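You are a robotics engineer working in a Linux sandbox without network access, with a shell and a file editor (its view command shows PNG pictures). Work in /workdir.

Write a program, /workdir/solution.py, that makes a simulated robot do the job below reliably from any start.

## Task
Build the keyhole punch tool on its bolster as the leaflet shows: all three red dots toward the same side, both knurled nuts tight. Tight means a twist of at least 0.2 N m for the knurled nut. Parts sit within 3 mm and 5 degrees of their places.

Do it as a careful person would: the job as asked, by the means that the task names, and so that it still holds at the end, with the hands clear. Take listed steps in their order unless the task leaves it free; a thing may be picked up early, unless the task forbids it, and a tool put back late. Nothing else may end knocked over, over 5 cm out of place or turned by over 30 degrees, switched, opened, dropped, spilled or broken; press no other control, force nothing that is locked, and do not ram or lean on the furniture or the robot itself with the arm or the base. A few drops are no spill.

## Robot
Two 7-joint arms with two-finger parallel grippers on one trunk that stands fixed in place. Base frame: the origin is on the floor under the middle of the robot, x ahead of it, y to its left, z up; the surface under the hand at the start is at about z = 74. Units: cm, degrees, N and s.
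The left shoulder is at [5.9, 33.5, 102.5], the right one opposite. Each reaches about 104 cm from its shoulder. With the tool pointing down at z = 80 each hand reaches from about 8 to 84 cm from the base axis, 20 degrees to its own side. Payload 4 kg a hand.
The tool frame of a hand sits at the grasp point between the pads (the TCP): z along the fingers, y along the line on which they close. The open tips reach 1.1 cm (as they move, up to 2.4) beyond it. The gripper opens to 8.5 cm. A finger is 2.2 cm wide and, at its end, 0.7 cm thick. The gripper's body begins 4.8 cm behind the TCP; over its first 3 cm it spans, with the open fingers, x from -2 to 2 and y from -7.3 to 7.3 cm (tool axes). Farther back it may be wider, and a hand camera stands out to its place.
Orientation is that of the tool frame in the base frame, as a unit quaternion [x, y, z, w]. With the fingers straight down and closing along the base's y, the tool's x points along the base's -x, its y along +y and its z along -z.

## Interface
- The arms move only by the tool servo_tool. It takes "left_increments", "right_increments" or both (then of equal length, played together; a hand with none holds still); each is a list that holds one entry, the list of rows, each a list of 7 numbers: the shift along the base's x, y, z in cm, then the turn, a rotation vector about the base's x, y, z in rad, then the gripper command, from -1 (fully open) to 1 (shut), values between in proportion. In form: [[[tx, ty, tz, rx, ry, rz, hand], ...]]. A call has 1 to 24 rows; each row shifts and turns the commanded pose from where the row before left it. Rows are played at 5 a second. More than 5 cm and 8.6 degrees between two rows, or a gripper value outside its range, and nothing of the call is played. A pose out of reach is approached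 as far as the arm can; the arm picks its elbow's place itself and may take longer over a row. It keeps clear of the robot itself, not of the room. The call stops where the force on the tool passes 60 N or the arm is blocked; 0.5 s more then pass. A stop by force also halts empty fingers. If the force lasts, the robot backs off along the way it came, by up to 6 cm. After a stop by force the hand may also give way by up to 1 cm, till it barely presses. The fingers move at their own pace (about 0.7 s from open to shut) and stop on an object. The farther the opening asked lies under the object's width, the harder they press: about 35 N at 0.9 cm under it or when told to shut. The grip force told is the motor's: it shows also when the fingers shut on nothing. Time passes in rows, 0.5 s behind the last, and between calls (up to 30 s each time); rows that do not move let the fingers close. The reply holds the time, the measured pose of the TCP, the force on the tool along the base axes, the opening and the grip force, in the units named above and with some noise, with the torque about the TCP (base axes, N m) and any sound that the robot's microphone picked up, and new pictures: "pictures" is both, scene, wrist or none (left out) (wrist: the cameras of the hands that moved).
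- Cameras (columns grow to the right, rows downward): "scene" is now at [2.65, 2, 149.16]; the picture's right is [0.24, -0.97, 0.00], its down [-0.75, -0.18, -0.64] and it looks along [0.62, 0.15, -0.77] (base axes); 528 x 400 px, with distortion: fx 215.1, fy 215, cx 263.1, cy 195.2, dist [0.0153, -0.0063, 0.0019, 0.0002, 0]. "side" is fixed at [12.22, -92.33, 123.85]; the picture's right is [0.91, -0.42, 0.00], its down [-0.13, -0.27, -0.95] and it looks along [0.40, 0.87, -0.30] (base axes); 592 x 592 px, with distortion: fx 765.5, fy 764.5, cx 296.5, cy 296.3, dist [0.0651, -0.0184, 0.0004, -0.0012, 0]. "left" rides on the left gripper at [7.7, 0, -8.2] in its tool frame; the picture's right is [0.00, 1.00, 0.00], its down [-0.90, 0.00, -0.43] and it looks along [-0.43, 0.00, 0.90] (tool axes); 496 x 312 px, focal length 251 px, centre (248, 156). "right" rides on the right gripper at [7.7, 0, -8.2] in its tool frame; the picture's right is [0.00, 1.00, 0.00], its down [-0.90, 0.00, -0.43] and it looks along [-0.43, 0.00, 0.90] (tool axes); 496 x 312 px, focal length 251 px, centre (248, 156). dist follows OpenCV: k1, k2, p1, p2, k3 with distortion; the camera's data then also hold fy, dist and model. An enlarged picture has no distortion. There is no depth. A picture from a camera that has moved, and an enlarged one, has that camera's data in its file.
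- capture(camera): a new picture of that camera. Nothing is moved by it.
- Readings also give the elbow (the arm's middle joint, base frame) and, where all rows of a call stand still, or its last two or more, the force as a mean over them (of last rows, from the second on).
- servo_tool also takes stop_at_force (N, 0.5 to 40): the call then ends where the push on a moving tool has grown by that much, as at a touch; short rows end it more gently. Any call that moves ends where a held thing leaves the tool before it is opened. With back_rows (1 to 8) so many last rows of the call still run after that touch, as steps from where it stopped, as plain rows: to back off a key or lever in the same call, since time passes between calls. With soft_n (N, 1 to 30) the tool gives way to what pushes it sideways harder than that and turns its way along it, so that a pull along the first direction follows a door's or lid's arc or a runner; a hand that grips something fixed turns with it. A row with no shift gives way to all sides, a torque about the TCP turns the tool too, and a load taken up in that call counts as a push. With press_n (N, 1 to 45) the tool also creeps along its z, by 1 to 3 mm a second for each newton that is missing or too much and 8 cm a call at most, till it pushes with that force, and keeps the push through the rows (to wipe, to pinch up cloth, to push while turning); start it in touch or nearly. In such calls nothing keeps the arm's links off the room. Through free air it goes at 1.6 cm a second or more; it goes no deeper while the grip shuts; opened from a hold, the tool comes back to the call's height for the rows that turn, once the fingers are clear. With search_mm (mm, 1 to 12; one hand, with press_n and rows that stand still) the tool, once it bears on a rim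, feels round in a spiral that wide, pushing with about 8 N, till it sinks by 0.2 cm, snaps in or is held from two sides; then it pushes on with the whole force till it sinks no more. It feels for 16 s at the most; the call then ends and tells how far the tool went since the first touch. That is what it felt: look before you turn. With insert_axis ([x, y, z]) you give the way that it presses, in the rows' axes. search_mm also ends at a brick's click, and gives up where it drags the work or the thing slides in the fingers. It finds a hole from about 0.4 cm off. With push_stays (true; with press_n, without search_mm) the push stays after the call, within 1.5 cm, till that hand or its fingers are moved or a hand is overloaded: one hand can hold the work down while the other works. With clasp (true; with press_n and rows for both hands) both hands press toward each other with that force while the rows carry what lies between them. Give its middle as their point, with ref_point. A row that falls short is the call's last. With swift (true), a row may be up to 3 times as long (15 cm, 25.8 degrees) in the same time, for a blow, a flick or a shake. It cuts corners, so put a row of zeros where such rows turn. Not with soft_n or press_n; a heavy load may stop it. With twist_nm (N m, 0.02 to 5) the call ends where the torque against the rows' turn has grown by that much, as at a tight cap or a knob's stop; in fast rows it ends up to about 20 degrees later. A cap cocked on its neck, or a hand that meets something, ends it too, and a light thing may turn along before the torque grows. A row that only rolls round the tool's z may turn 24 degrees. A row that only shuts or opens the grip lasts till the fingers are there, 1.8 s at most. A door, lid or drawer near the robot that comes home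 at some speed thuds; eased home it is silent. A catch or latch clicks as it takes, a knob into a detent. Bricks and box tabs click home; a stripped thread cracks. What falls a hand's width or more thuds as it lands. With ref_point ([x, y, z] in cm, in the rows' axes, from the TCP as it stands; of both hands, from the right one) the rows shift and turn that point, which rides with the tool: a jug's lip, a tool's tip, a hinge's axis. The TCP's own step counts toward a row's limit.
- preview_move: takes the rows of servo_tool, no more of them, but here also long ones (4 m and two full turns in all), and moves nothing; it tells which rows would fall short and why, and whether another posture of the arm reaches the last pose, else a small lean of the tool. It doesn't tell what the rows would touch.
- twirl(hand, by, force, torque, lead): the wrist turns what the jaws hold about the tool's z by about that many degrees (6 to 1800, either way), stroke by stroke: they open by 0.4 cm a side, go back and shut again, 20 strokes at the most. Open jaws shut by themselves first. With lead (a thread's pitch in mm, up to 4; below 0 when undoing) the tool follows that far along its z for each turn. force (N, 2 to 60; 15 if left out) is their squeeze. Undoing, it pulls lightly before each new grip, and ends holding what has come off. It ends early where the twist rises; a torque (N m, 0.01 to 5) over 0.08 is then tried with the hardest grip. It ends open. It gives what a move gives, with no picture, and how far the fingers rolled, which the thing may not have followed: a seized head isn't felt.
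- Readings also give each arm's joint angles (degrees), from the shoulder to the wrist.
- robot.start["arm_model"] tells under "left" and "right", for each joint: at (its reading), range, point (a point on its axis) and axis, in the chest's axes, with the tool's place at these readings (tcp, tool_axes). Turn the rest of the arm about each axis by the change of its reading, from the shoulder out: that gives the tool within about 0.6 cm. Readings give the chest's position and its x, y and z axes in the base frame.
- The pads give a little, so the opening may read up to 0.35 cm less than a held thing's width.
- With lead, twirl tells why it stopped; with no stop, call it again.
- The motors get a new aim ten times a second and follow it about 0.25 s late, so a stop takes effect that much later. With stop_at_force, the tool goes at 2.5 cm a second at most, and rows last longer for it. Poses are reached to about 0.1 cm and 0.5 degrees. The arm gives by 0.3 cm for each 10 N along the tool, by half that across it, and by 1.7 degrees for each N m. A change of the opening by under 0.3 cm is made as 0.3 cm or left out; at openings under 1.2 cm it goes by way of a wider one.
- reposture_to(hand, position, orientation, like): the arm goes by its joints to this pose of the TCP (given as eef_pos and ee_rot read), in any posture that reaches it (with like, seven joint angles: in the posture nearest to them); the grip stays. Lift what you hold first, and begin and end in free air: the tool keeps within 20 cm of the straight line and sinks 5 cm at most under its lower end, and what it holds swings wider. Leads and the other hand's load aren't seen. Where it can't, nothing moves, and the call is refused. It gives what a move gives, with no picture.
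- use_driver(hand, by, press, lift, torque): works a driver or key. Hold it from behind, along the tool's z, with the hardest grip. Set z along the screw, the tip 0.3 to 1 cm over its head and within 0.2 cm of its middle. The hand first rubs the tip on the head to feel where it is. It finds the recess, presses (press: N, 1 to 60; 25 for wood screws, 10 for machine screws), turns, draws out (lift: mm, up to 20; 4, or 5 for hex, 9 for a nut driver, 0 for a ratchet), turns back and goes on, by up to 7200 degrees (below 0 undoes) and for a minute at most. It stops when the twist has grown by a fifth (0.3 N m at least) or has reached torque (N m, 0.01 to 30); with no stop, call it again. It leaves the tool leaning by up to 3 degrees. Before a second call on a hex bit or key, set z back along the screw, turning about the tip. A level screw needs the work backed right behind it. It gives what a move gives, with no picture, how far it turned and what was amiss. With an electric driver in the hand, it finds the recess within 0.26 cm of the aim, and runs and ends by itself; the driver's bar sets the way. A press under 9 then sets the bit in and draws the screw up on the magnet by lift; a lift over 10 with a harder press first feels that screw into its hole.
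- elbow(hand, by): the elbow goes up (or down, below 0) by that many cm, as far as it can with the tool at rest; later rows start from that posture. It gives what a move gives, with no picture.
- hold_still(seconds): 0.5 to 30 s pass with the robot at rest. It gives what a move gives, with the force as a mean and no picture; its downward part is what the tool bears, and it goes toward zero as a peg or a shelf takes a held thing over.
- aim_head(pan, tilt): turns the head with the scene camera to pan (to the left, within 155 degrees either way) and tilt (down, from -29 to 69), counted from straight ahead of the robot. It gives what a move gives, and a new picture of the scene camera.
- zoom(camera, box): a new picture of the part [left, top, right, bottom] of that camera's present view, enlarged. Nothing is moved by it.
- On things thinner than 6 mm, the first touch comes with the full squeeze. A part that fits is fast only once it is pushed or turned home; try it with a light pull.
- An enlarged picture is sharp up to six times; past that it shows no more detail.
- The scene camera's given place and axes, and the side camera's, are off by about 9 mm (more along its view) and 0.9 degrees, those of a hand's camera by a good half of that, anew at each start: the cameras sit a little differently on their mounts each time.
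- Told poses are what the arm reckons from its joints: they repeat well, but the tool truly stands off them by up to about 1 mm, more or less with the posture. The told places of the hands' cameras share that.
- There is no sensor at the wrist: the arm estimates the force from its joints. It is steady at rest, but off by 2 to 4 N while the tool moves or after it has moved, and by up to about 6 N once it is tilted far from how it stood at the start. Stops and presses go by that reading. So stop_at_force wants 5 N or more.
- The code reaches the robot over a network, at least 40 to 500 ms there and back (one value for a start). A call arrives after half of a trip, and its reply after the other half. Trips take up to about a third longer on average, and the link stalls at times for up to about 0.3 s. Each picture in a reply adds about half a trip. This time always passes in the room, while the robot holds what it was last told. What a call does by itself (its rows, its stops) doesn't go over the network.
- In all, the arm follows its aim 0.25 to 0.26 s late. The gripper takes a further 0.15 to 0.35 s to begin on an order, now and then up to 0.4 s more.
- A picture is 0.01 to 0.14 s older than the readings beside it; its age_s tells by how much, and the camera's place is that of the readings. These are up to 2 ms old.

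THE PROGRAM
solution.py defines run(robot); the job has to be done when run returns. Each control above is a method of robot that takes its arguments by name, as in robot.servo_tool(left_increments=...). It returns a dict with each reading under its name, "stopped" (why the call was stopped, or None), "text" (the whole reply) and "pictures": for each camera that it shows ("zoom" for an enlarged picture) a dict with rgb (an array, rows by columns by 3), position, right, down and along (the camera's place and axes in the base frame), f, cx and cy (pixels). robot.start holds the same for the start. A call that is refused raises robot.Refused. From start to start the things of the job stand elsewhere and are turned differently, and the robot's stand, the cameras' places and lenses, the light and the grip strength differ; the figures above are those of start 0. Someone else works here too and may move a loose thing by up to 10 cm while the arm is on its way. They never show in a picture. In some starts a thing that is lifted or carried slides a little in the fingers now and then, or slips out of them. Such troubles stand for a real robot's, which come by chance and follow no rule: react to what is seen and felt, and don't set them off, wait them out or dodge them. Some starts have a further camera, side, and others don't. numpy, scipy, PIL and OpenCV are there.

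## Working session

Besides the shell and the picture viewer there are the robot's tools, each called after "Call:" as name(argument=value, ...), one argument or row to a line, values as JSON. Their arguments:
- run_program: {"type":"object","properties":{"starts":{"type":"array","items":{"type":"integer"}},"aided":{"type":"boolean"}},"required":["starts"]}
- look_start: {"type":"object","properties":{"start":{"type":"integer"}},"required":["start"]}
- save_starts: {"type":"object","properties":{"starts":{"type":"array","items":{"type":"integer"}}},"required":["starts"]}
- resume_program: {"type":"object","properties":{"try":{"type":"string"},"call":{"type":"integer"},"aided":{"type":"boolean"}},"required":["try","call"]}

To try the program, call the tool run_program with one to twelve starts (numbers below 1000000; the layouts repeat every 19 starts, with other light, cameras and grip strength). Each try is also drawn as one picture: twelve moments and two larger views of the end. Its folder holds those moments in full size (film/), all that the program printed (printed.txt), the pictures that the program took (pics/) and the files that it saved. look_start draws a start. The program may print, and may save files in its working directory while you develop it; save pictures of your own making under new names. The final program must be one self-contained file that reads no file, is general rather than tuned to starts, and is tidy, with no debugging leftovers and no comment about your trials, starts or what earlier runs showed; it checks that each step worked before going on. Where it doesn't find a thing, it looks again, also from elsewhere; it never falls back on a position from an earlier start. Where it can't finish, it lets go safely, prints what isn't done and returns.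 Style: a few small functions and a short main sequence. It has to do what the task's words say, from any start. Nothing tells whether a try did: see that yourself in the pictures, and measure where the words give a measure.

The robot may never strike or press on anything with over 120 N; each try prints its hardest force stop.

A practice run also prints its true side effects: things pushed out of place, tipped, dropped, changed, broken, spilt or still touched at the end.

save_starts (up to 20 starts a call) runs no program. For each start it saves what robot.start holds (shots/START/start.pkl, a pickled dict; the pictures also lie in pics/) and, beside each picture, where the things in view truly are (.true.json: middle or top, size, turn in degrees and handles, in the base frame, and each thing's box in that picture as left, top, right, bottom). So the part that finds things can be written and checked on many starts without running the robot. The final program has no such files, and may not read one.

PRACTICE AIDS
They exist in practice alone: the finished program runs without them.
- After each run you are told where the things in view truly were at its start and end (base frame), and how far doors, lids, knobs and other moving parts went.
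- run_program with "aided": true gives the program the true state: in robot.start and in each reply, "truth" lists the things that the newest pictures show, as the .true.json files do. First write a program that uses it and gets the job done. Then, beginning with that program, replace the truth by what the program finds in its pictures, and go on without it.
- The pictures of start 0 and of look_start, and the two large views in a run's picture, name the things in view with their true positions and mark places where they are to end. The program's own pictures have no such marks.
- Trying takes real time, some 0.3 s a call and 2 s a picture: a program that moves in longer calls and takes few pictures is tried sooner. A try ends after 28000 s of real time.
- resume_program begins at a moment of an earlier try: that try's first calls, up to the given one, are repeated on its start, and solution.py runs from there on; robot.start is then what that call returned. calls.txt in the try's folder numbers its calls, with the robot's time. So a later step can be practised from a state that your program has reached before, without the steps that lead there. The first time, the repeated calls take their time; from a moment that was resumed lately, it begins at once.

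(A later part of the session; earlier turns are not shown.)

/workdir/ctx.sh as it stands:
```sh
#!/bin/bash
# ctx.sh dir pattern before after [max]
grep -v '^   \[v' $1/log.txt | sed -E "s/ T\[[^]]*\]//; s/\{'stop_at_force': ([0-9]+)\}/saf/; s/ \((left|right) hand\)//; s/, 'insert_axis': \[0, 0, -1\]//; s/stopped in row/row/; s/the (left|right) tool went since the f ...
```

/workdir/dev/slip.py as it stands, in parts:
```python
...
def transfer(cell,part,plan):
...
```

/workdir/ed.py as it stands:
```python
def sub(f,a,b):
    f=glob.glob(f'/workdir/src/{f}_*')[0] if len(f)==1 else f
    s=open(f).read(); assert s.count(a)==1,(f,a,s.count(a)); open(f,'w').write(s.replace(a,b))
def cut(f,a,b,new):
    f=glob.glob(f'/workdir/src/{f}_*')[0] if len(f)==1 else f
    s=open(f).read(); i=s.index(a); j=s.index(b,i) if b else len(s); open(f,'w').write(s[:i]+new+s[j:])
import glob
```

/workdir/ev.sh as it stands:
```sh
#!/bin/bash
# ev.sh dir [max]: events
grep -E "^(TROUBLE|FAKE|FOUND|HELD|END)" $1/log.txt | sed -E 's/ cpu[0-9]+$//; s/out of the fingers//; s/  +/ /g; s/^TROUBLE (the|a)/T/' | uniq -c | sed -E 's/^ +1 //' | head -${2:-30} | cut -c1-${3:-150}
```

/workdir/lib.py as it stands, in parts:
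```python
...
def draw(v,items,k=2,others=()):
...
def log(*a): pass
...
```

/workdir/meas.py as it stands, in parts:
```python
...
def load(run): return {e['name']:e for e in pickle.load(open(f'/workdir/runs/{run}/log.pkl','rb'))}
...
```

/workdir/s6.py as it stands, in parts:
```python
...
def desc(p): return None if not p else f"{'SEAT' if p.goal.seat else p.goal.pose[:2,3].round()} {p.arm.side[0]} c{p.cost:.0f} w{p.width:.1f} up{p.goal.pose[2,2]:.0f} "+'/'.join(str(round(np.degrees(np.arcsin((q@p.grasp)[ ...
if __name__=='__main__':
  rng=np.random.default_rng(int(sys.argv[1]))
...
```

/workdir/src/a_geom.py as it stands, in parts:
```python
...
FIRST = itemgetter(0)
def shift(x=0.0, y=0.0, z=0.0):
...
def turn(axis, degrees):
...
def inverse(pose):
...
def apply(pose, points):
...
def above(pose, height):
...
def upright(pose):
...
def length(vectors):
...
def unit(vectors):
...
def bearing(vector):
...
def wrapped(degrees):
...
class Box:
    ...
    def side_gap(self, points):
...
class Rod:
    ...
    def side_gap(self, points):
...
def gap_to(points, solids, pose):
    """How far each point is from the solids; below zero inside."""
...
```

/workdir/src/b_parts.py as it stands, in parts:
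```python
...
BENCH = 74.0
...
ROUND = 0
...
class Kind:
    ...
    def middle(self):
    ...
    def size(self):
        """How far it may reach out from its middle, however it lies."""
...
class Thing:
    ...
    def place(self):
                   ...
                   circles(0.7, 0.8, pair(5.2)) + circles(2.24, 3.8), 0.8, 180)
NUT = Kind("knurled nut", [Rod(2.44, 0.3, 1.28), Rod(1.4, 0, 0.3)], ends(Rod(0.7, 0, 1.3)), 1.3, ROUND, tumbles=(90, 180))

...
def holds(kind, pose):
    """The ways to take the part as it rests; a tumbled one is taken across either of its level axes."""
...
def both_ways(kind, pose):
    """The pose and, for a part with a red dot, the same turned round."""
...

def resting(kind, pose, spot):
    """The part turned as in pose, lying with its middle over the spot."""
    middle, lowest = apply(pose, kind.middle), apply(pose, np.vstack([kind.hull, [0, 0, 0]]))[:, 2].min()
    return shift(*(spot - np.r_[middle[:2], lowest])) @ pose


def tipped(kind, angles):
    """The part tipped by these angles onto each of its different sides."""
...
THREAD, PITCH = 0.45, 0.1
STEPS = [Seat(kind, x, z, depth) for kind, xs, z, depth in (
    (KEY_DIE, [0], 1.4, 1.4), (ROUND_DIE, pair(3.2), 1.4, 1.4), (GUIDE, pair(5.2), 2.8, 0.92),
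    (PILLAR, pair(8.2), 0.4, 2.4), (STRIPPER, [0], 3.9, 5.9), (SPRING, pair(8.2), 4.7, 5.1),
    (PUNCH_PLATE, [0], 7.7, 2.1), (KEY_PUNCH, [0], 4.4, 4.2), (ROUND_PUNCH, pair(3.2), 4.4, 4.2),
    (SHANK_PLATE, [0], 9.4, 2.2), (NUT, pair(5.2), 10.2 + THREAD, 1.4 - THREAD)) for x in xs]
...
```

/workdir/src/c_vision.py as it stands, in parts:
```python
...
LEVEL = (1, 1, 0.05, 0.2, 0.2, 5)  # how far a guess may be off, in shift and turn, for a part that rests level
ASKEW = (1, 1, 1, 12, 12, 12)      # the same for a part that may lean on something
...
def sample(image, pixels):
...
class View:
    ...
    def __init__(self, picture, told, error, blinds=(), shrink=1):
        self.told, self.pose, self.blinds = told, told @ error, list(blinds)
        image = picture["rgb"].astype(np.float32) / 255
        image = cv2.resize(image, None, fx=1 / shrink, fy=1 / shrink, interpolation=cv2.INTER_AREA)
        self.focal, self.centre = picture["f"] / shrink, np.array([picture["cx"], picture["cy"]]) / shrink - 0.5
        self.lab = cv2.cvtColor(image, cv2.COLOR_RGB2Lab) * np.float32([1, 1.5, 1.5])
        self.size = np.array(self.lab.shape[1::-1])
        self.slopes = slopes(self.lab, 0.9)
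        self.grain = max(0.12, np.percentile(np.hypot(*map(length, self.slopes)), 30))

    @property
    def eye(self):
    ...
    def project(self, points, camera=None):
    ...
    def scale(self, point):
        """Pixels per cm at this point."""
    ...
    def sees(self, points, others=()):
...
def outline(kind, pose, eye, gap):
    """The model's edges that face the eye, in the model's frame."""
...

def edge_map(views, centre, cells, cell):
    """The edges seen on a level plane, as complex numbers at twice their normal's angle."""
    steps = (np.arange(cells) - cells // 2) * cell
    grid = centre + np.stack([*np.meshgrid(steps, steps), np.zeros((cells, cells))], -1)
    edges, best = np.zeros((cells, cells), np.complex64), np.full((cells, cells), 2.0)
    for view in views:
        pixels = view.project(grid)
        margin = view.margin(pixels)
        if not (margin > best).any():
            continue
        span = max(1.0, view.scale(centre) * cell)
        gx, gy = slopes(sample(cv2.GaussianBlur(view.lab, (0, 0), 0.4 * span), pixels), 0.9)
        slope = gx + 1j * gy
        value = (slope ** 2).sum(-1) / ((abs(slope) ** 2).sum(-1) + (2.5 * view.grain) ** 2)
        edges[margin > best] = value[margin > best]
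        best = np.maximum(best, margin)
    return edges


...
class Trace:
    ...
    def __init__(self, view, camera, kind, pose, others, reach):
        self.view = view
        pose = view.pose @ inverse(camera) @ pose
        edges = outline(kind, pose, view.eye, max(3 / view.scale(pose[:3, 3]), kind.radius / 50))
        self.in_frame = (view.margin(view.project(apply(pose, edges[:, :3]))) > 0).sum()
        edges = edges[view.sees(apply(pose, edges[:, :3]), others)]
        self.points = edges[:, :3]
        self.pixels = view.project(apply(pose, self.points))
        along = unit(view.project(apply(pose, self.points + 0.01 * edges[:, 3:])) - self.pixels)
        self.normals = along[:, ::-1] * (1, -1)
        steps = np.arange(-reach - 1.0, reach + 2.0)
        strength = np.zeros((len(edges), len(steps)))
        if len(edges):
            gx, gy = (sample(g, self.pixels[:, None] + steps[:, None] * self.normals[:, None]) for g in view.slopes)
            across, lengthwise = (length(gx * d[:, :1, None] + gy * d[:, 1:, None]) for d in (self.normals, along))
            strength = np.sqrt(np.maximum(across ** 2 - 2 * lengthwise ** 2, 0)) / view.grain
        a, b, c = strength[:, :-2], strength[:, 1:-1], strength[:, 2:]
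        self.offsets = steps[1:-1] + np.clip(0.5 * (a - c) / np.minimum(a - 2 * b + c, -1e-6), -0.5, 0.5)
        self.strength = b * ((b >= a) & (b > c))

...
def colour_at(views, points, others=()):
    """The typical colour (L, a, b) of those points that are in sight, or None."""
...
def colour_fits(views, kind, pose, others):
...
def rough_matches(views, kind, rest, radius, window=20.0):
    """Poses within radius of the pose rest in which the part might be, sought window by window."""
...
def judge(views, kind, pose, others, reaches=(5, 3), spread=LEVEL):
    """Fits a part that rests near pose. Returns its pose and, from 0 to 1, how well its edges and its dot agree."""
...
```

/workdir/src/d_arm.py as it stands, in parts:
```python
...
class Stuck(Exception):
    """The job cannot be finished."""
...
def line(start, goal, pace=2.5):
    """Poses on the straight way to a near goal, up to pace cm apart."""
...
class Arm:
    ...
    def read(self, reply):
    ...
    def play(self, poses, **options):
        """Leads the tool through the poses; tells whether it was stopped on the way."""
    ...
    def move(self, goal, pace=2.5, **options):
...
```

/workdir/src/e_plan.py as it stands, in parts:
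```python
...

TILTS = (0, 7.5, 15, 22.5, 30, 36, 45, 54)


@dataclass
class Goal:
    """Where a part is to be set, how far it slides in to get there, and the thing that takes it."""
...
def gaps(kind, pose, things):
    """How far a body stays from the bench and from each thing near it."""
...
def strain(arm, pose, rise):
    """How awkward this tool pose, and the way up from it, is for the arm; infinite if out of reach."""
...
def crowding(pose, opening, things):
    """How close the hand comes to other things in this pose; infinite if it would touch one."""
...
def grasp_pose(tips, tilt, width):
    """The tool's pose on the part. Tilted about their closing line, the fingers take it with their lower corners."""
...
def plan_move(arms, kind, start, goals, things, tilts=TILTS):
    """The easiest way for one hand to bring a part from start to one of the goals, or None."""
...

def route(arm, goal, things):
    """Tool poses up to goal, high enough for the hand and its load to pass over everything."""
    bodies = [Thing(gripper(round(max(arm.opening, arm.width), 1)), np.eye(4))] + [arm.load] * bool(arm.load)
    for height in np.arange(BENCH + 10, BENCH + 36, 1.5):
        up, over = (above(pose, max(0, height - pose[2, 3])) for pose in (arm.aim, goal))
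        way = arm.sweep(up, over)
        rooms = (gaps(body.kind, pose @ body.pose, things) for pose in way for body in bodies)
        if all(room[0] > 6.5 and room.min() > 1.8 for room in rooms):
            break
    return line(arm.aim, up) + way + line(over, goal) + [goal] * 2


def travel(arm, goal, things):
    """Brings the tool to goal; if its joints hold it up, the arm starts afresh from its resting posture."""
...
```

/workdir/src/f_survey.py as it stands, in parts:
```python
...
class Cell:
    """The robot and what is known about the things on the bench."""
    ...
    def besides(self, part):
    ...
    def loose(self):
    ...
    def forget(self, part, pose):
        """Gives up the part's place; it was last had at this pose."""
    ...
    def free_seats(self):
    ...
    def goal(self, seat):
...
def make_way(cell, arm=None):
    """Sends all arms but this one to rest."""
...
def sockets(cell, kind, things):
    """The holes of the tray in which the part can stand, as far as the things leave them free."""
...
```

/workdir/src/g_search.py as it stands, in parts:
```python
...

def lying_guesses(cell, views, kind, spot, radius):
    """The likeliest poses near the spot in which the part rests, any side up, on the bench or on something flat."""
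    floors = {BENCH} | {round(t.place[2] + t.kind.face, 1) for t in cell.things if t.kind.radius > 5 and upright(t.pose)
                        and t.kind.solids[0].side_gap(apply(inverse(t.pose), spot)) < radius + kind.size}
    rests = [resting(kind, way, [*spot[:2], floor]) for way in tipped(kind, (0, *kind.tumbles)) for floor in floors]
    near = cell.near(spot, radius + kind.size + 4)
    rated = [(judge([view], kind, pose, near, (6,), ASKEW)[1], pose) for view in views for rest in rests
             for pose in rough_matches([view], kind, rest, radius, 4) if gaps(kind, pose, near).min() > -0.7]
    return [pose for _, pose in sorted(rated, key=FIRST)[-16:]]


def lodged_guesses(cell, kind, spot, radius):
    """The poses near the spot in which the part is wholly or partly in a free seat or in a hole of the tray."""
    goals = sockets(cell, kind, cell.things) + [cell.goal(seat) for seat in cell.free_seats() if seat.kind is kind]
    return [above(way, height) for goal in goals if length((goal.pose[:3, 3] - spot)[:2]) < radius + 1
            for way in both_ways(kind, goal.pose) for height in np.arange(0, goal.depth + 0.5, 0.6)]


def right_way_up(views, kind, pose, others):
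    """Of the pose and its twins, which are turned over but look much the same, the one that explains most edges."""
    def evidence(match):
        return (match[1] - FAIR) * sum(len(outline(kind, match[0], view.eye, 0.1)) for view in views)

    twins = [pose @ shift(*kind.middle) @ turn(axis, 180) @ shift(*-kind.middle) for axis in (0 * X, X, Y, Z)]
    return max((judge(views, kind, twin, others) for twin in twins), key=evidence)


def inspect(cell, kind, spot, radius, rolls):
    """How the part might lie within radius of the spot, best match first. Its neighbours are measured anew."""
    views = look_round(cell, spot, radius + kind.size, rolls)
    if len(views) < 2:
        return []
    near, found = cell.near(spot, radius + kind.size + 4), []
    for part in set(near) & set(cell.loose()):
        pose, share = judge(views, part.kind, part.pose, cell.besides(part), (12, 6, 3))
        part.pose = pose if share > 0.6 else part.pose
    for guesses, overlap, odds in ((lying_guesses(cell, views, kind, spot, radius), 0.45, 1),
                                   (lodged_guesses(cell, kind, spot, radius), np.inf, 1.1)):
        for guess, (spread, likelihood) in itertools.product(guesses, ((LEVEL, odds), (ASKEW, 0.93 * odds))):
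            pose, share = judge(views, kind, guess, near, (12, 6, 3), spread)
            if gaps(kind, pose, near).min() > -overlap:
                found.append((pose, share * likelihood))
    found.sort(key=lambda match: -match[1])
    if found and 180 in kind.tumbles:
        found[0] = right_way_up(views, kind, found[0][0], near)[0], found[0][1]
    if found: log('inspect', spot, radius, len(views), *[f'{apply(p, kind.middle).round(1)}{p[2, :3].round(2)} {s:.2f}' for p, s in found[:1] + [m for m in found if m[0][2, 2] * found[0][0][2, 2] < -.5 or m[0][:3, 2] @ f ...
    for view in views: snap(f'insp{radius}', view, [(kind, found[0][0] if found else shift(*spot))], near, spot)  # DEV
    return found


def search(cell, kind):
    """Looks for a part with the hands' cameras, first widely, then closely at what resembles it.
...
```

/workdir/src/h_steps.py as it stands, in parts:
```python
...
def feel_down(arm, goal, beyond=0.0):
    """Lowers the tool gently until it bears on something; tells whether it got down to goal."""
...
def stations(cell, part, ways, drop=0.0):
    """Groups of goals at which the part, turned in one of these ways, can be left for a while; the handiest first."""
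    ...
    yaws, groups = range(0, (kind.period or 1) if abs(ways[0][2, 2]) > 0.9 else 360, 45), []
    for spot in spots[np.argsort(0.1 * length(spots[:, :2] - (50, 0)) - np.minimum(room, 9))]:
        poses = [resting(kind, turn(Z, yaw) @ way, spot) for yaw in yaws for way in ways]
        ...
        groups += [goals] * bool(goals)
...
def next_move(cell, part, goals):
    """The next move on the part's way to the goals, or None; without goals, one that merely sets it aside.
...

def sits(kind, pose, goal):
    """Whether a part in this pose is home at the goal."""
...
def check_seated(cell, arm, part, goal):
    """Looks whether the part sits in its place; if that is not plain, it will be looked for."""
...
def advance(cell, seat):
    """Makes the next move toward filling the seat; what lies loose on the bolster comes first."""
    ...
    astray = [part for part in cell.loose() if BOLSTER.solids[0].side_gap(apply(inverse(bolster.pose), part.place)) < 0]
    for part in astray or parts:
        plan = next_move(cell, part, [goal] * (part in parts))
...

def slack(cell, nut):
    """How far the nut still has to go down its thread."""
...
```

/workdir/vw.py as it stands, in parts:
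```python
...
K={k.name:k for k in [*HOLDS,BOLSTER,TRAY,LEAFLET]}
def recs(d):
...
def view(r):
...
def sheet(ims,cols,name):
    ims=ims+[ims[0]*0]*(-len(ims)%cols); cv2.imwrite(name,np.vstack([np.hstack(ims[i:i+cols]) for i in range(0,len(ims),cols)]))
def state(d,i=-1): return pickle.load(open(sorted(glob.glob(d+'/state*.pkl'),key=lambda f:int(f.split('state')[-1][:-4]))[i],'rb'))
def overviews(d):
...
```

View /workdir/pics/q.png

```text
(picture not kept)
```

```bash
cd /workdir
for s in 2 3 5 6 10 11 12 14 15 18; do awk -v s=$s '/^=====/{n=$2" "$3; t0=0} / [lr]3  /{if(!t0){t0=substr($2,2)}} /left the tool/{match($0,/ [lr][0-9]+ /); a=substr($0,RSTART,RLENGTH); match($0,/row [0-9]+/); printf "%s:%s%s%s dt%d; ", s,n,a,substr($0,RSTART,RLENGTH),substr($2,2)-t0}' runs/016_start$s/log.txt; done; echo; grep -c "^=====" runs/016*/log.txt | cut -d: -f2 | paste -sd+ | bc; ./ctx.sh runs/016_start12 "fingers missed" 7 0
cat > r1.py <<'E'
from vw import *
import re,ast
class R: pass
def groups(d):
    Rr=recs(d); L=open(d+'/log.txt').read().split('\n'); G=[]
    for r in Rr:
        if not r['name'].startswith('insp'): continue
        if G and G[-1][-1]['n']==r['n']-1 and G[-1][0]['name']==r['name'] and np.allclose(G[-1][0]['extra'][0],r['extra'][0]): G[-1].append(r)
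        else: G.append([r])
    out=[]
    for g in G:
        i=[j for j,l in enumerate(L) if l.startswith(f"   [v{g[0]['n']:03d} ")][0]
        f=[l for l in L[i:] if l.startswith('FOUND')]
        T=ast.literal_eval(f[0][f[0].index('[(['):]) if f and '[([' in f[0] else []
        T={'016_start2':[([58.8,-9.3,78.6],93,0)],'016_start5':[([58,4.3,77.2],45,0)]}.get(d[5:],T) if not f else T
        if g[0]['items'][0][0]=='knurled nut' and f: T=T+[([float(x) for x in re.search(r'\[([^]]*)\]',f[0])[1].split()],0,0)]
        out.append((g,T))
    return out
def mkcell(d,g):
    r=R(); r.start=pickle.load(open(f"shots/{int(d.split('start')[1])%19}/start.pkl",'rb')); c=Cell(r)
    fs=sorted(int(f.split('state')[-1][:-4]) for f in glob.glob(d+'/state*.pkl')); n=max(x for x in fs if x<=g[0]['call'])
    c.things=[Thing(K[k],p,None if s is None else STEPS[s]) for k,p,s in pickle.load(open(f'{d}/state{n}.pkl','rb'))[0]]; c.bolster,c.tray=c.things[:2]; return c
import lib
def replay(d,g):
    c=mkcell(d,g); V=[view(r) for r in g]; lib.look_round=lambda *a:V; kind=K[g[0]['items'][0][0]]
    return c,V,kind,lib.inspect(c,kind,g[0]['extra'][0],int(g[0]['name'][4:]),())
if __name__=='__main__':
  for d in sys.argv[1:]:
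    seen=[]; neg=[]; line=[]
    for g,T in groups(d):
        key=(g[0]['name'],g[0]['items'][0][0],*np.round(g[0]['extra'][0][:2]/1.5))
        if key in seen: continue
        seen.append(key); spot=g[0]['extra'][0]; rad=int(g[0]['name'][4:]); kind=K[g[0]['items'][0][0]]
        known=[apply(p,kind.middle) for n,p in g[0]['others'] if n==kind.name]
        T=[t for t in T if abs(np.array(t[0])-spot)[:2].max()<rad and all(length(k-t[0])>1 for k in known)]
        if not T and rad==8 and len([1 for x in neg if x[0]==8])>12: continue
        t0=time.time(); c,V,kind,F=replay(d,g)
        err=lambda p:min([length(apply(p,kind.middle)-t[0]) for t in T]+[99])
        good=max([s for p,s in F if err(p)<.5]+[0]); bad=max([(s,tuple(apply(p,kind.middle).round().astype(int).tolist())) for p,s in F if err(p)>1]+[(0,())])
        if T: line.append(f"{kind.name.split()[0][:2]}{kind.name.split()[1][:3]}{rad} {good*100:.0f}/{bad[0]*100:.0f}"+(f"!v{g[0]['n']}" if good<bad[0]+.08 or good<.45 else ''))
        else: neg.append((rad,round(bad[0]*100),g[0]['n'],bad[1]))
    print(d[9:],', '.join(line),'NEG',sorted(neg,key=lambda x:-x[1])[:3],flush=True)
E
cat > r1.sh <<'E'
(python3 r1.py runs/016_start{2,3,5,6,11} > /tmp/a.txt 2>&1 &  python3 r1.py runs/016_start{10,12,14,15,18} > /tmp/b.txt 2>&1; wait); cat /tmp/a.txt /tmp/b.txt
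E
export OMP_NUM_THREADS=1; time bash r1.sh
```

```text
10:keyhole die l16 row 5 dt4; 14:die spring r14 row 4 dt3; 14:die spring r8 row 8 dt2; 15:round punch l21 row 7 dt4; 
look1 [-0.07 -0.03 -0. ] [-0. -0.01 0. ] 0.87
 #77 t185 r6 p[54.29, -19.34, 84.66] F[-1.2, 0.9, 0.0] w3.25 
look2 [ 0.03 0. -0. ] [-0.01 -0.01 0. ] 0.9 [ 54.29 -19.35 76.8 ]
 #79 t189 r15 saf p[54.29, -19.34, 80.69] F[1.2, 0.5, -0.2] w3.25 
 #80 t190 r3 p[54.28, -19.34, 80.7] F[1.4, 1.3, -0.2] w1.24 
 #81 t192 r3 p[54.28, -19.34, 80.69] F[1.5, 1.4, -0.3] w2.04 
 #82 t194 r8 p[54.3, -19.32, 86.65] F[0.4, 1.2, 0.4] w2.04 
TROUBLE the fingers missed the round die cpu53
start2 kedie8 81/22, kedie2 78/16, stgui8 80/60, stgui2 86/59, gupil8 0/30!v55, gupil8 0/41!v57 NEG [(8, 51, 78, (59, -2, 82)), (8, 49, 93, (79, 6, 78)), (8, 42, 30, (57, -16, 77))]
start3 stgui8 81/43, stgui2 74/35, stgui8 73/52, stgui2 71/41, gupil8 51/39, gupil2 53/27, stpla8 0/86!v74, pupla8 73/47, pupla2 71/41, shpla8 80/29, shpla2 82/39 NEG [(2, 88, 76, (39, 25, 74)), (8, 49, 96, (58, 16, 79)), (2, 44, 101, (58, 19, 78))]
start5 kedie8 16/12!v3, kedie8 14/22!v5 NEG [(8, 42, 9, (69, -14, 79)), (8, 39, 37, (55, -27, 79)), (8, 38, 24, (40, 14, 76))]
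start6 stgui2 74/40, gupil8 79/36, gupil2 71/28, dispr8 57/41, dispr2 62/26, ropun8 47/45!v109, ropun2 53/18, ropun8 52/32 NEG [(8, 60, 23, (44, 5, 77)), (8, 46, 57, (54, -5, 78)), (2, 23, 62, (62, -4, 80))]
start11 kedie8 68/38, kedie2 79/9, rodie8 76/39, rodie2 80/15, stgui2 71/38, gupil8 67/40, gupil2 68/28, dispr8 0/50!v93, dispr8 60/40, dispr2 65/34, ropun8 63/59!v147, ropun2 63/36, knnut8 86/48, knnut2 83/13 NEG [(8, 55, 54, (86, -17, 77)), (2, 49, 155, (63, 3, 81)), (8, 48, 37, (62, -11, 78))]
start10 kedie8 71/41, kedie2 84/10, kedie8 74/30, gupil8 37/50!v52, gupil2 48/32, stpla8 89/47, stpla2 76/35, dispr8 86/40, dispr2 84/21, pupla8 77/50, pupla2 77/24, pupla8 78/45 NEG [(8, 56, 76, (65, 32, 75)), (8, 54, 115, (65, 32, 75)), (8, 52, 230, (73, 39, 75))]
start12 rodie8 84/41, rodie2 78/16, stgui8 77/47, stgui2 77/38, stpla8 85/49, stpla2 82/49, kepun8 66/35, kepun2 66/8, kepun8 66/33 NEG [(8, 46, 25, (64, 2, 76)), (2, 37, 30, (64, 4, 77)), (2, 35, 27, (64, 1, 77))]
start14 kedie8 52/28, kedie2 60/16, dispr8 86/43, dispr2 84/43, dispr8 86/24, dispr2 83/12 NEG [(2, 62, 25, (58, -2, 76)), (8, 48, 23, (58, -2, 76)), (8, 32, 3, (62, -12, 78))]
start15 rodie8 82/31, rodie2 80/18, rodie8 82/29, rodie2 79/15, gupil8 0/26!v42, gupil2 53/17, gupil8 0/38!v47, gupil8 81/67, gupil2 82/56, stpla2 94/0, ropun8 77/29, ropun2 75/13, ropun8 43/39!v116, ropun2 51/19, ropun8 41/49!v121, knnut8 68/72!v148, knnut2 70/24 NEG [(8, 86, 72, (30, 16, 74)), (2, 32, 150, (56, 14, 79)), (2, 21, 126, (63, 1, 83))]
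start18 kedie2 76/10, rodie8 53/30, rodie2 60/16, stgui8 72/49, stgui2 80/50 NEG [(8, 64, 5, (57, -13, 79)), (8, 51, 28, (58, 1, 76)), (8, 35, 3, (58, 5, 76))]bash: bc: command not found

real	7m52.735s
user	13m8.355s
sys	0m1.046s
```

```bash
cd /workdir; python3 - <<'E'
from ed import *
sub('c','''        self.grain = max(0.12, np.percentile(np.hypot(*map(length, self.slopes)), 30))
''','''        self.grain = max(0.12, np.percentile(np.hypot(*map(length, self.slopes)), 30))
        self.explained = np.zeros(self.lab.shape[:2], np.uint8)  # where edges are known to belong to other things
''')
sub('c','''def edge_map(views''','''def explain(view, things):
    """Marks the edges of these things in the view, so that they are not taken for those of another."""
    for thing in things:
        points = apply(thing.pose, outline(thing.kind, thing.pose, view.eye, 0.08)[:, :3])
        for point in points[view.sees(points, [other for other in things if other is not thing])]:
            cv2.circle(view.explained, np.rint(view.project(point)).astype(int), int(1.5 + 0.08 * view.scale(point)), 1, -1)


def edge_map(views''')
sub('c','''        slope = gx + 1j * gy
''','''        slope = (gx + 1j * gy) * (sample(view.explained, pixels) == 0)[..., None]
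''')
sub('c','''        edges = edges[view.sees(apply(pose, edges[:, :3]), others)]
''','''        edges = edges[view.sees(apply(pose, edges[:, :3]), others)]
        columns, rows = np.rint(view.project(apply(pose, edges[:, :3]))).astype(int).T
        edges = edges[view.explained[rows, columns] == 0]
''')
cut('g','def lying_guesses(','def right_way_up(','''def lying_guesses(cell, views, kind, spot, radius):
    """The likeliest poses near the spot in which the part rests, any side up, on the bench or on other things."""
    floors = {BENCH} | {round(t.place[2] + t.kind.face, 1) for t in cell.things if t.kind.radius > 5 and upright(t.pose)
                        and t.kind.solids[0].side_gap(apply(inverse(t.pose), spot)) < radius + kind.size}
    ways = tipped(kind, (0, 45, *kind.tumbles) if kind.tumbles else (0,))
    near, rated = cell.near(spot, radius + kind.size + 4), []
    for view, way, floor in itertools.product(views, ways, floors):
        rated += [(judge([view], kind, pose, near, (6,), ASKEW)[1], pose, unit(view.eye - pose[:3, 3]))
                  for pose in rough_matches([view], kind, resting(kind, way, [*spot[:2], floor]), radius, 4)
                  if gaps(kind, pose, near).min() > -1.3]
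    return [shift(*nearer * ray) @ pose for _, pose, ray in sorted(rated, key=FIRST)[-14:] for nearer in (-1.2, 0, 1.2)]


def lodged_guesses(kind, hollow):
    """The poses in which the part is wholly or partly in a seat or socket, or cocked in its mouth."""
    mouth = above(hollow.pose, hollow.depth - 0.6)
    poses = [above(hollow.pose, height) for height in np.arange(0, hollow.depth + 0.5, 0.6)]
    poses += [turned_over(kind, mouth, turn(Z, side)[:3, 0], angle)
              for side in range(0, 360, 45) for angle in (30, 55) if kind.size < 2.3]
    return [way for pose in poses for way in both_ways(kind, pose)]


def odds(views, kind, pose, near, hollows):
    """From 0 to 1, how likely the part is to be in this pose, by the room that is there and by its colour."""
    offsets = [apply(inverse(hollow.pose) @ pose, kind.middle) - kind.middle for hollow in hollows]
    lodged = any(length(offset[:2]) < 0.7 and offset[2] > -0.25 - THREAD * (kind is NUT) for offset in offsets)
    if not lodged and gaps(kind, pose, near).min() < -0.45:
        return 0.0
    return 1.0 if colour_fits(views, kind, pose, near) else 0.99


''')
sub('g','''    twins = [pose @ shift(*kind.middle) @ turn(axis, 180) @ shift(*-kind.middle) for axis in (0 * X, X, Y, Z)]''','''    twins = [pose] + [turned_over(kind, pose, axis, 180) for axis in (X, Y, Z)]''')
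sub('b','''def resting(kind''','''def turned_over(kind, pose, axis, degrees):
    """The part turned about an axis of its own through its middle."""
    return pose @ shift(*kind.middle) @ turn(axis, degrees) @ shift(*-kind.middle)


def resting(kind''')
cut('g','    for guesses, overlap, odds in','    found.sort(','''    for view in views:
        explain(view, near)
    hollows = sockets(cell, kind, cell.things) + [cell.goal(seat) for seat in cell.free_seats() if seat.kind is kind]
    hollows = [hollow for hollow in hollows if abs(hollow.pose[:3, 3] - spot)[:2].max() < radius + 1]
    guesses = lying_guesses(cell, views, kind, spot, radius) + sum((lodged_guesses(kind, h) for h in hollows), [])
    for guess, (spread, likelihood) in itertools.product(guesses, ((LEVEL, 1), (ASKEW, 0.93))):
        pose, share = judge(views, kind, guess, near, (12, 6, 3), spread)
        found.append((pose, share * likelihood * odds(views, kind, pose, near, hollows)))
''')
sub('r1.py','''        if T: line.append''','''        def col(p):
            h=apply(p,kind.hull); top=h[abs(h[:,2]-apply(p,kind.face*Z)[2])<.4] if upright(p) else h; return colour_at(V,top+.3*(top.mean(0)-top),c.things)
        for tag,m in (('T',[f for f in F if err(f[0])<.5][:1]),('F',[f for f in F if err(f[0])>3 and f[1]>.36][:1])):
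            for p,s in m: print(tag,kind.name.replace(' ','_'),round(s,2),round(p[2,2],1),col(p),d[9:],g[0]['n'],file=open('/tmp/col.txt','a'))
        if T: line.append''')
sub('r1.py',"abs(np.array(t[0])-spot)[:2].max()<rad and","abs(np.array(t[0])-spot)[:2].max()<rad+1 and")
E
export OMP_NUM_THREADS=1; rm -f /tmp/col.txt; (time bash r1.sh) > /tmp/r1.txt 2>&1 &
sleep 1; echo started
```

```text
started
```

```bash
cd /workdir; python3 - <<'E'
from ed import *
sub('e','''def route(arm, goal, things):''','''def way_out(part, things):
    """The shift along the bench that brings the part most into the open and within reach."""
    def cramped(way):
        rooms = np.concatenate([gaps(part.kind, shift(*(share * way + 0.3 * Z)) @ part.pose, things)
                                for share in (0.25, 0.5, 0.75, 1)])
        return (np.maximum(0, 3 - rooms) ** 2 + 50 * (rooms < 0)).sum() + length((part.place + way)[:2] - HANDY)

    rolls = part.kind.period == ROUND and abs(part.pose[2, 2]) < 0.7
    return min(((1.5 if rolls else 4) * turn(Z, heading)[:3, 0] for heading in range(0, 360, 20)), key=cramped)


def plan_drag(arms, part, way, things):
    """The cost, the arm and the tool's pose for drawing the part that way under the shut finger tips."""
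    plumb = apply(part.pose, holds(part.kind, part.pose)[0].tips[:3, 3]) + np.outer(np.arange(6, 0, -0.05), Z)
    top = plumb[np.argmin(np.maximum(0, gap_to(plumb, part.kind.solids, part.pose)))]
    options = []
    for arm, tilt, yaw, ahead in itertools.product(arms, range(-30, 31, 10), range(0, 360, 30), (0, 0.5)):
        tool = grasp_pose(shift(*(top + ahead * unit(way))) @ turn(Z, yaw), tilt, 0)
        cost = sum(strain(arm, pose, 6) + crowding(pose, 0, things) for pose in (tool, shift(*way) @ tool))
        options.append((cost + ahead, arm, tool))
    return min(options, key=FIRST)


def route(arm, goal, things):''')
sub('e','TILTS = (0, 7.5, 15, 22.5, 30, 36, 45, 54)\n','TILTS = (0, 7.5, 15, 22.5, 30, 36, 45, 54)\nHANDY = np.array([50, 0])  # where both hands work with ease\n')
sub('h','spots[:, :2] - (50, 0)','spots[:, :2] - HANDY')
sub('h','''def sits(kind, pose, goal):''','''def blockers(cell, part):
    """The loose parts that keep the fingers from the part."""
    plan = plan_move(cell.arms, part.kind, part.pose, [Goal(part.pose)], set(cell.things) - set(cell.loose()))
    return [other for other in cell.loose()
            if plan and other is not part and crowding(plan.start @ plan.grasp, plan.opening, [other]) == np.inf]


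def drag(cell, part):
    """Draws a part that cannot be gripped where it lies a little into the open; it is then looked for anew."""
    others = cell.besides(part)
    way = way_out(part, others)
    cost, arm, tool = plan_drag(cell.arms, part, way, others)
    log('DRAG', part.kind.name, part.place, way, arm.side, round(cost, 1), tool[:3, 2])  # DEV
    if cost < np.inf:
        make_way(cell, arm)
        arm.opening = 0
        travel(arm, above(tool, 4), cell.things)
        if feel_down(arm, above(tool, 0.2)):
            stroke = line(arm.aim, shift(*way) @ arm.aim, 0.35)
            arm.play([arm.aim] * 5 + stroke, press_n=10, insert_axis=[0, 0, -1])
        arm.move(above(arm.aim, 5), 1.5)
    cell.forget(part, part.pose)


def sits(kind, pose, goal):''')
cut('h','    for part in astray or parts:','def slack(','''    wanted = astray or parts
    for part in itertools.chain(wanted, (other for part in wanted for other in blockers(cell, part))):
        plan = next_move(cell, part, [goal] * (part in parts))
        if plan:
            transfer(cell, part, plan)
            if plan.goal.seat:
                check_seated(cell, plan.arm, part, plan.goal)
            return
    drag(cell, wanted[0])


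''')
E
cat > s8.py <<'E'
# whole-job planning simulation on all layouts, optionally with loose things moved / dropped
from vw import *
import lib
class R: pass
def mk(s):
    r=R(); r.start=pickle.load(open(f'shots/{s}/start.pkl','rb')); c=Cell(r); d=f'runs/016_start{s}' if os.path.exists(f'runs/016_start{s}') else f'runs/012_start{s}'
    c.things=[Thing(K[n],p) for n,p,_ in state(d,0)[0]]; c.bolster,c.tray=c.things[:2]
    if abs(wrapped(bearing(c.bolster.pose[:3,0])+90))>20: c.bolster.pose=c.bolster.pose@turn(Z,180)
    return c
ev=[]
def ftransfer(c,part,p):
    tl=max(abs(round(np.degrees(np.arcsin((q@p.grasp)[2,0])))) for q in (p.start,p.goal.pose))
    if not p.goal.seat or tl>30 or p.opening-p.width<.6<8.3-p.width: ev.append(f"{part.kind.name[:3]}{part.kind.name.split()[1][:3]}{'>S' if p.goal.seat else '>a'}{tl}"+'n'*int(p.opening-p.width<.6))
    part.pose=p.goal.pose if p.goal.base else resting(part.kind,p.goal.pose,[*apply(p.goal.pose,part.kind.middle)[:2],BENCH])
def fcheck(c,a,part,g): part.seat=g.seat
def fdrag(c,part):
    w=way_out(part,c.besides(part)); cost,a,t=plan_drag(c.arms,part,w,c.besides(part)); ev.append(f'DRAG{part.kind.name[:9]}{w[:2].round()}c{cost:.0f}')
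    if cost==np.inf: raise Stuck('nodrag')
    part.pose=shift(*w*(.5 if length(w)<2 else 1))@part.pose
lib.transfer,lib.check_seated,lib.drag=ftransfer,fcheck,fdrag
def sim(c,hook=None):
    ev.clear(); c.missing=lambda k:0
    try:
        for seat in STEPS:
            if not [p for p in c.loose() if p.kind is seat.kind]: ev.append('absent'); continue
            if hook: hook(c,seat)
            for i in range(13):
                if seat not in c.free_seats(): break
                advance(c,seat)
            else: raise Stuck('loop')
    except Stuck as e: ev.append(f'STUCK {e} {seat.kind.name}')
    return ' '.join(ev)
if __name__=='__main__':
    for s in range(19): t=time.time(); print(s,sim(mk(s)),f't{time.time()-t:.0f}',flush=True)
E
sleep 560; cat /tmp/r1.txt
```

```text
(no output)
```

```bash
cd /workdir; export OMP_NUM_THREADS=1; timeout 550 python3 s8.py; cat /tmp/r1.txt
```

```text
0  t1
1  t1
2  t1
3  t1
4  t1
5  t1
6  t1
7 keypun>a23 t1
8 DRAGstock gui[-1. -4.]c3 DRAGstock gui[1. 4.]c3 DRAGstock gui[-1. -4.]c3 DRAGstock gui[1. 4.]c3 DRAGstock gui[-1. -4.]c3 DRAGstock gui[1. 4.]c3 DRAGstock gui[-1. -4.]c3 DRAGstock gui[1. 4.]c3 DRAGstock gui[-1. -4.]c3 DRAGstock gui[1. 4.]c3 DRAGstock gui[-1. -4.]c3 DRAGstock gui[1. 4.]c3 DRAGstock gui[-1. -4.]c3 STUCK loop stock guide t28
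9  t1
10  t1
11 keypun>S45 t1
12  t1
13  t1
14  t1
15  t1
16  t1
17 roupun>a0 t1
18 roupun>a7 t7
start2 kedie8 81/41, kedie2 78/18, stgui8 80/61, stgui2 86/60, gupil8 59/43, gupil8 59/27 NEG [(2, 57, 343, (81, -24, 79)), (2, 52, 75, (81, -25, 79)), (8, 44, 30, (58, -17, 76))]
start3 stgui8 81/48, stgui2 75/54, stgui8 74/59, stgui2 71/48, gupil8 53/36, gupil2 54/25, stpla8 0/86!v74, pupla8 73/51, pupla2 71/45, shpla8 80/39, shpla2 82/39 NEG [(2, 88, 76, (39, 25, 74)), (8, 52, 96, (58, 16, 78)), (2, 44, 101, (58, 22, 78))]
start5 kedie8 75/24, kedie8 79/41, kedie8 76/22 NEG [(8, 33, 22, (84, -1, 79)), (8, 30, 24, (39, 13, 76)), (8, 26, 18, (51, 13, 79))]
start6 stgui2 74/53, gupil8 82/58, gupil2 74/51, dispr8 59/43, dispr2 62/33, ropun8 47/45!v109, ropun2 53/22, ropun8 52/28 NEG [(8, 79, 23, (43, 4, 75)), (8, 31, 57, (60, 6, 79)), (2, 15, 62, (61, -6, 80))]
start11 kedie8 68/36, kedie2 79/26, rodie8 76/38, rodie2 80/25, stgui8 0/47!v37, stgui2 71/43, gupil8 67/48, gupil2 68/48, dispr8 0/40!v93, dispr8 59/41, dispr2 65/35, ropun8 61/48, ropun2 59/31, knnut8 86/45, knnut2 83/26 NEG [(8, 59, 54, (86, -17, 77)), (2, 41, 56, (87, -15, 76)), (2, 37, 62, (87, -17, 76))]
start10 kedie8 71/29, kedie2 85/21, kedie8 74/39, gupil8 37/38!v52, gupil2 48/29, gupil8 40/43!v230, stpla8 89/48, stpla2 79/38, dispr8 86/56, dispr2 84/43, pupla8 77/50, pupla2 77/37, pupla8 78/45 NEG [(8, 53, 76, (72, 38, 75)), (8, 51, 115, (72, 38, 75)), (8, 40, 57, (64, -2, 76))]
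start12 rodie8 84/37, rodie2 78/26, stgui8 77/57, stgui2 77/41, stpla8 85/49, stpla2 82/49, kepun8 66/35, kepun2 66/17, kepun8 66/31 NEG [(2, 38, 30, (64, 7, 76)), (8, 36, 25, (64, 2, 76)), (2, 36, 27, (64, 1, 76))]
start14 kedie8 51/28, kedie2 60/17, dispr8 80/43, dispr2 78/41, dispr8 86/39, dispr2 83/25 NEG [(8, 25, 23, (58, -8, 77)), (8, 15, 3, (62, -26, 78)), (2, 10, 25, (59, -1, 79))]
start15 rodie8 82/52, rodie2 80/30, rodie8 82/49, rodie2 79/30, gupil8 61/26, gupil2 65/50, gupil8 58/43, gupil8 74/61, gupil2 75/50, stpla8 88/52, stpla2 94/37, ropun8 77/43, ropun2 75/22, ropun8 42/51!v116, ropun2 51/23, ropun8 41/36!v121, knnut8 69/52, knnut2 69/32 NEG [(2, 18, 150, (58, 13, 85)), (2, 16, 123, (61, 1, 77)), (2, 15, 126, (61, 2, 78))]
start18 kedie8 69/48, kedie2 75/19, rodie8 53/36, rodie2 61/24, stgui8 72/58, stgui2 80/43 NEG [(8, 50, 28, (58, 8, 78)), (8, 31, 3, (58, 4, 77)), (2, 15, 30, (57, 1, 79))]

real	14m31.124s
user	23m57.598s
sys	0m0.981s
```

```bash
cd /workdir; python3 - <<'E'
import re,collections,numpy as np
T=collections.defaultdict(list)
for l in open('/tmp/col.txt'):
    p=l.split(); m=re.search(r'\[([^]]*)\]',l); c=[round(float(x)) for x in m[1].split()] if m else [0,0,0]
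    if p[0]=='T': T[p[1],abs(float(p[3]))>.7].append(c)
    elif float(p[2])>.42: print(p[1],p[2],p[3],c,p[-2],p[-1],end='; ')
print()
for k,v in T.items(): v=np.array(v); print(k,len(v),v.min(0),v.max(0))
E
cat > q.py <<'E'
from s8 import *
c=mk(8)
for t in c.things:
    if t.place[0]>72: print(t.kind.name,t.place,round(bearing(t.pose[:3,0])))
import r1
ims=[]
for s,n in ((2,343),(10,76),(10,52),(11,54),(15,116),(6,109)):
    d=f'runs/016_start{s}'; g=[g for g,T in r1.groups(d) if g[0]['n']==n][0]; c,V,k,F=r1.replay(d,g)
    ims.append(draw(V[-1],[(k,F[0][0])],496//V[-1].size[0])); m=cv2.resize(V[-1].explained,(496,312))>0; ims[-1][m,2]=120
sheet(ims,3,'pics/q.png')
E
python3 q.py
```

```text
stock_guide 0.44 0.0 [16, 3, 8] start2 30; guide_pillar 0.52 -0.0 [35, 0, -1] start2 75; guide_pillar 0.53 -0.0 [48, -1, -1] start10 76; guide_pillar 0.51 -0.0 [48, -1, -1] start10 115; guide_pillar 0.43 0.0 [56, -1, -2] start10 230; stripper_plate 0.48 1.0 [33, 3, 12] start10 249; guide_pillar 0.57 -0.0 [34, 0, -1] start2 343; stock_guide 0.45 0.3 [27, 3, 8] start12 33; stripper_plate 0.49 1.0 [37, 2, -10] start12 66; stripper_plate 0.49 1.0 [30, 2, -9] start12 68; stock_guide 0.44 -0.3 [45, 1, 19] start3 30; stripper_plate 0.86 1.0 [54, 1, -8] start3 74; stripper_plate 0.88 1.0 [42, 1, -8] start3 76; punch_plate 0.52 1.0 [86, 0, -3] start3 96; punch_plate 0.43 1.0 [79, 0, -3] start3 98; punch_plate 0.44 1.0 [80, 0, -3] start3 101; punch_plate 0.44 1.0 [83, 0, -3] start3 107; punch_plate 0.5 1.0 [83, 0, -3] start3 110; round_die 0.52 0.7 [0, 0, 0] start15 8; round_die 0.49 0.7 [0, 0, 0] start15 20; guide_pillar 0.43 1.0 [53, 4, 21] start15 60; stripper_plate 0.52 1.0 [36, 1, -6] start15 72; round_punch 0.51 0.1 [6, 0, 0] start15 116; round_die 0.5 1.0 [81, -1, -5] start18 28; stock_guide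 0.47 -0.2 [48, 1, 9] start18 57; stock_guide 0.79 1.0 [64, -1, 33] start6 23; round_punch 0.45 1.0 [7, 4, 6] start6 109; guide_pillar 0.59 0.0 [68, 1, 3] start11 54; round_punch 0.48 1.0 [62, 1, -1] start11 147; knurled_nut 0.45 -0.0 [34, 1, 25] start11 180; 
('keyhole_die', True) 9 [48 -1 -6] [73  1  0]
('stock_guide', True) 8 [49 -1 38] [62  1 43]
('guide_pillar', False) 10 [33 -1 -2] [60  0  2]
('stripper_plate', True) 6 [ 22   0 -10] [39  2 -4]
('die_spring', True) 6 [ 36   6 -46] [ 56   9 -39]
('punch_plate', True) 5 [41  0 -3] [92  0  1]
('round_die', True) 8 [41  0 -7] [65  1 -1]
('stock_guide', False) 4 [29  0 28] [54  2 41]
('keyhole_punch', False) 3 [49  1 -7] [57  1 -6]
('shank_plate', True) 2 [41  0 -4] [49  0 -4]
('keyhole_die', False) 5 [37  0 -5] [59  1 -2]
('guide_pillar', True) 6 [48  0 -1] [60  2  1]
('round_punch', True) 4 [59  0 -2] [73  1  0]
('round_punch', False) 6 [38  0  0] [47  2  2]
('knurled_nut', True) 4 [27  0 -8] [48  1 -6]
('round_die', False) 2 [51  0 -2] [52  0 -1]
('die_spring', False) 4 [ 18   6 -32] [ 23   9 -28]
leaflet [82.19 14.46 74.09] -90
guide pillar [72.42 -3.77 74.3 ] -88
guide pillar [72.61 -9.57 74.3 ] -88
punch plate [72.28 16.77 74.  ] -80
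shank plate [77.32 40.95 74.  ] -9
stock guide [78.67 18.08 74.  ] 1
```

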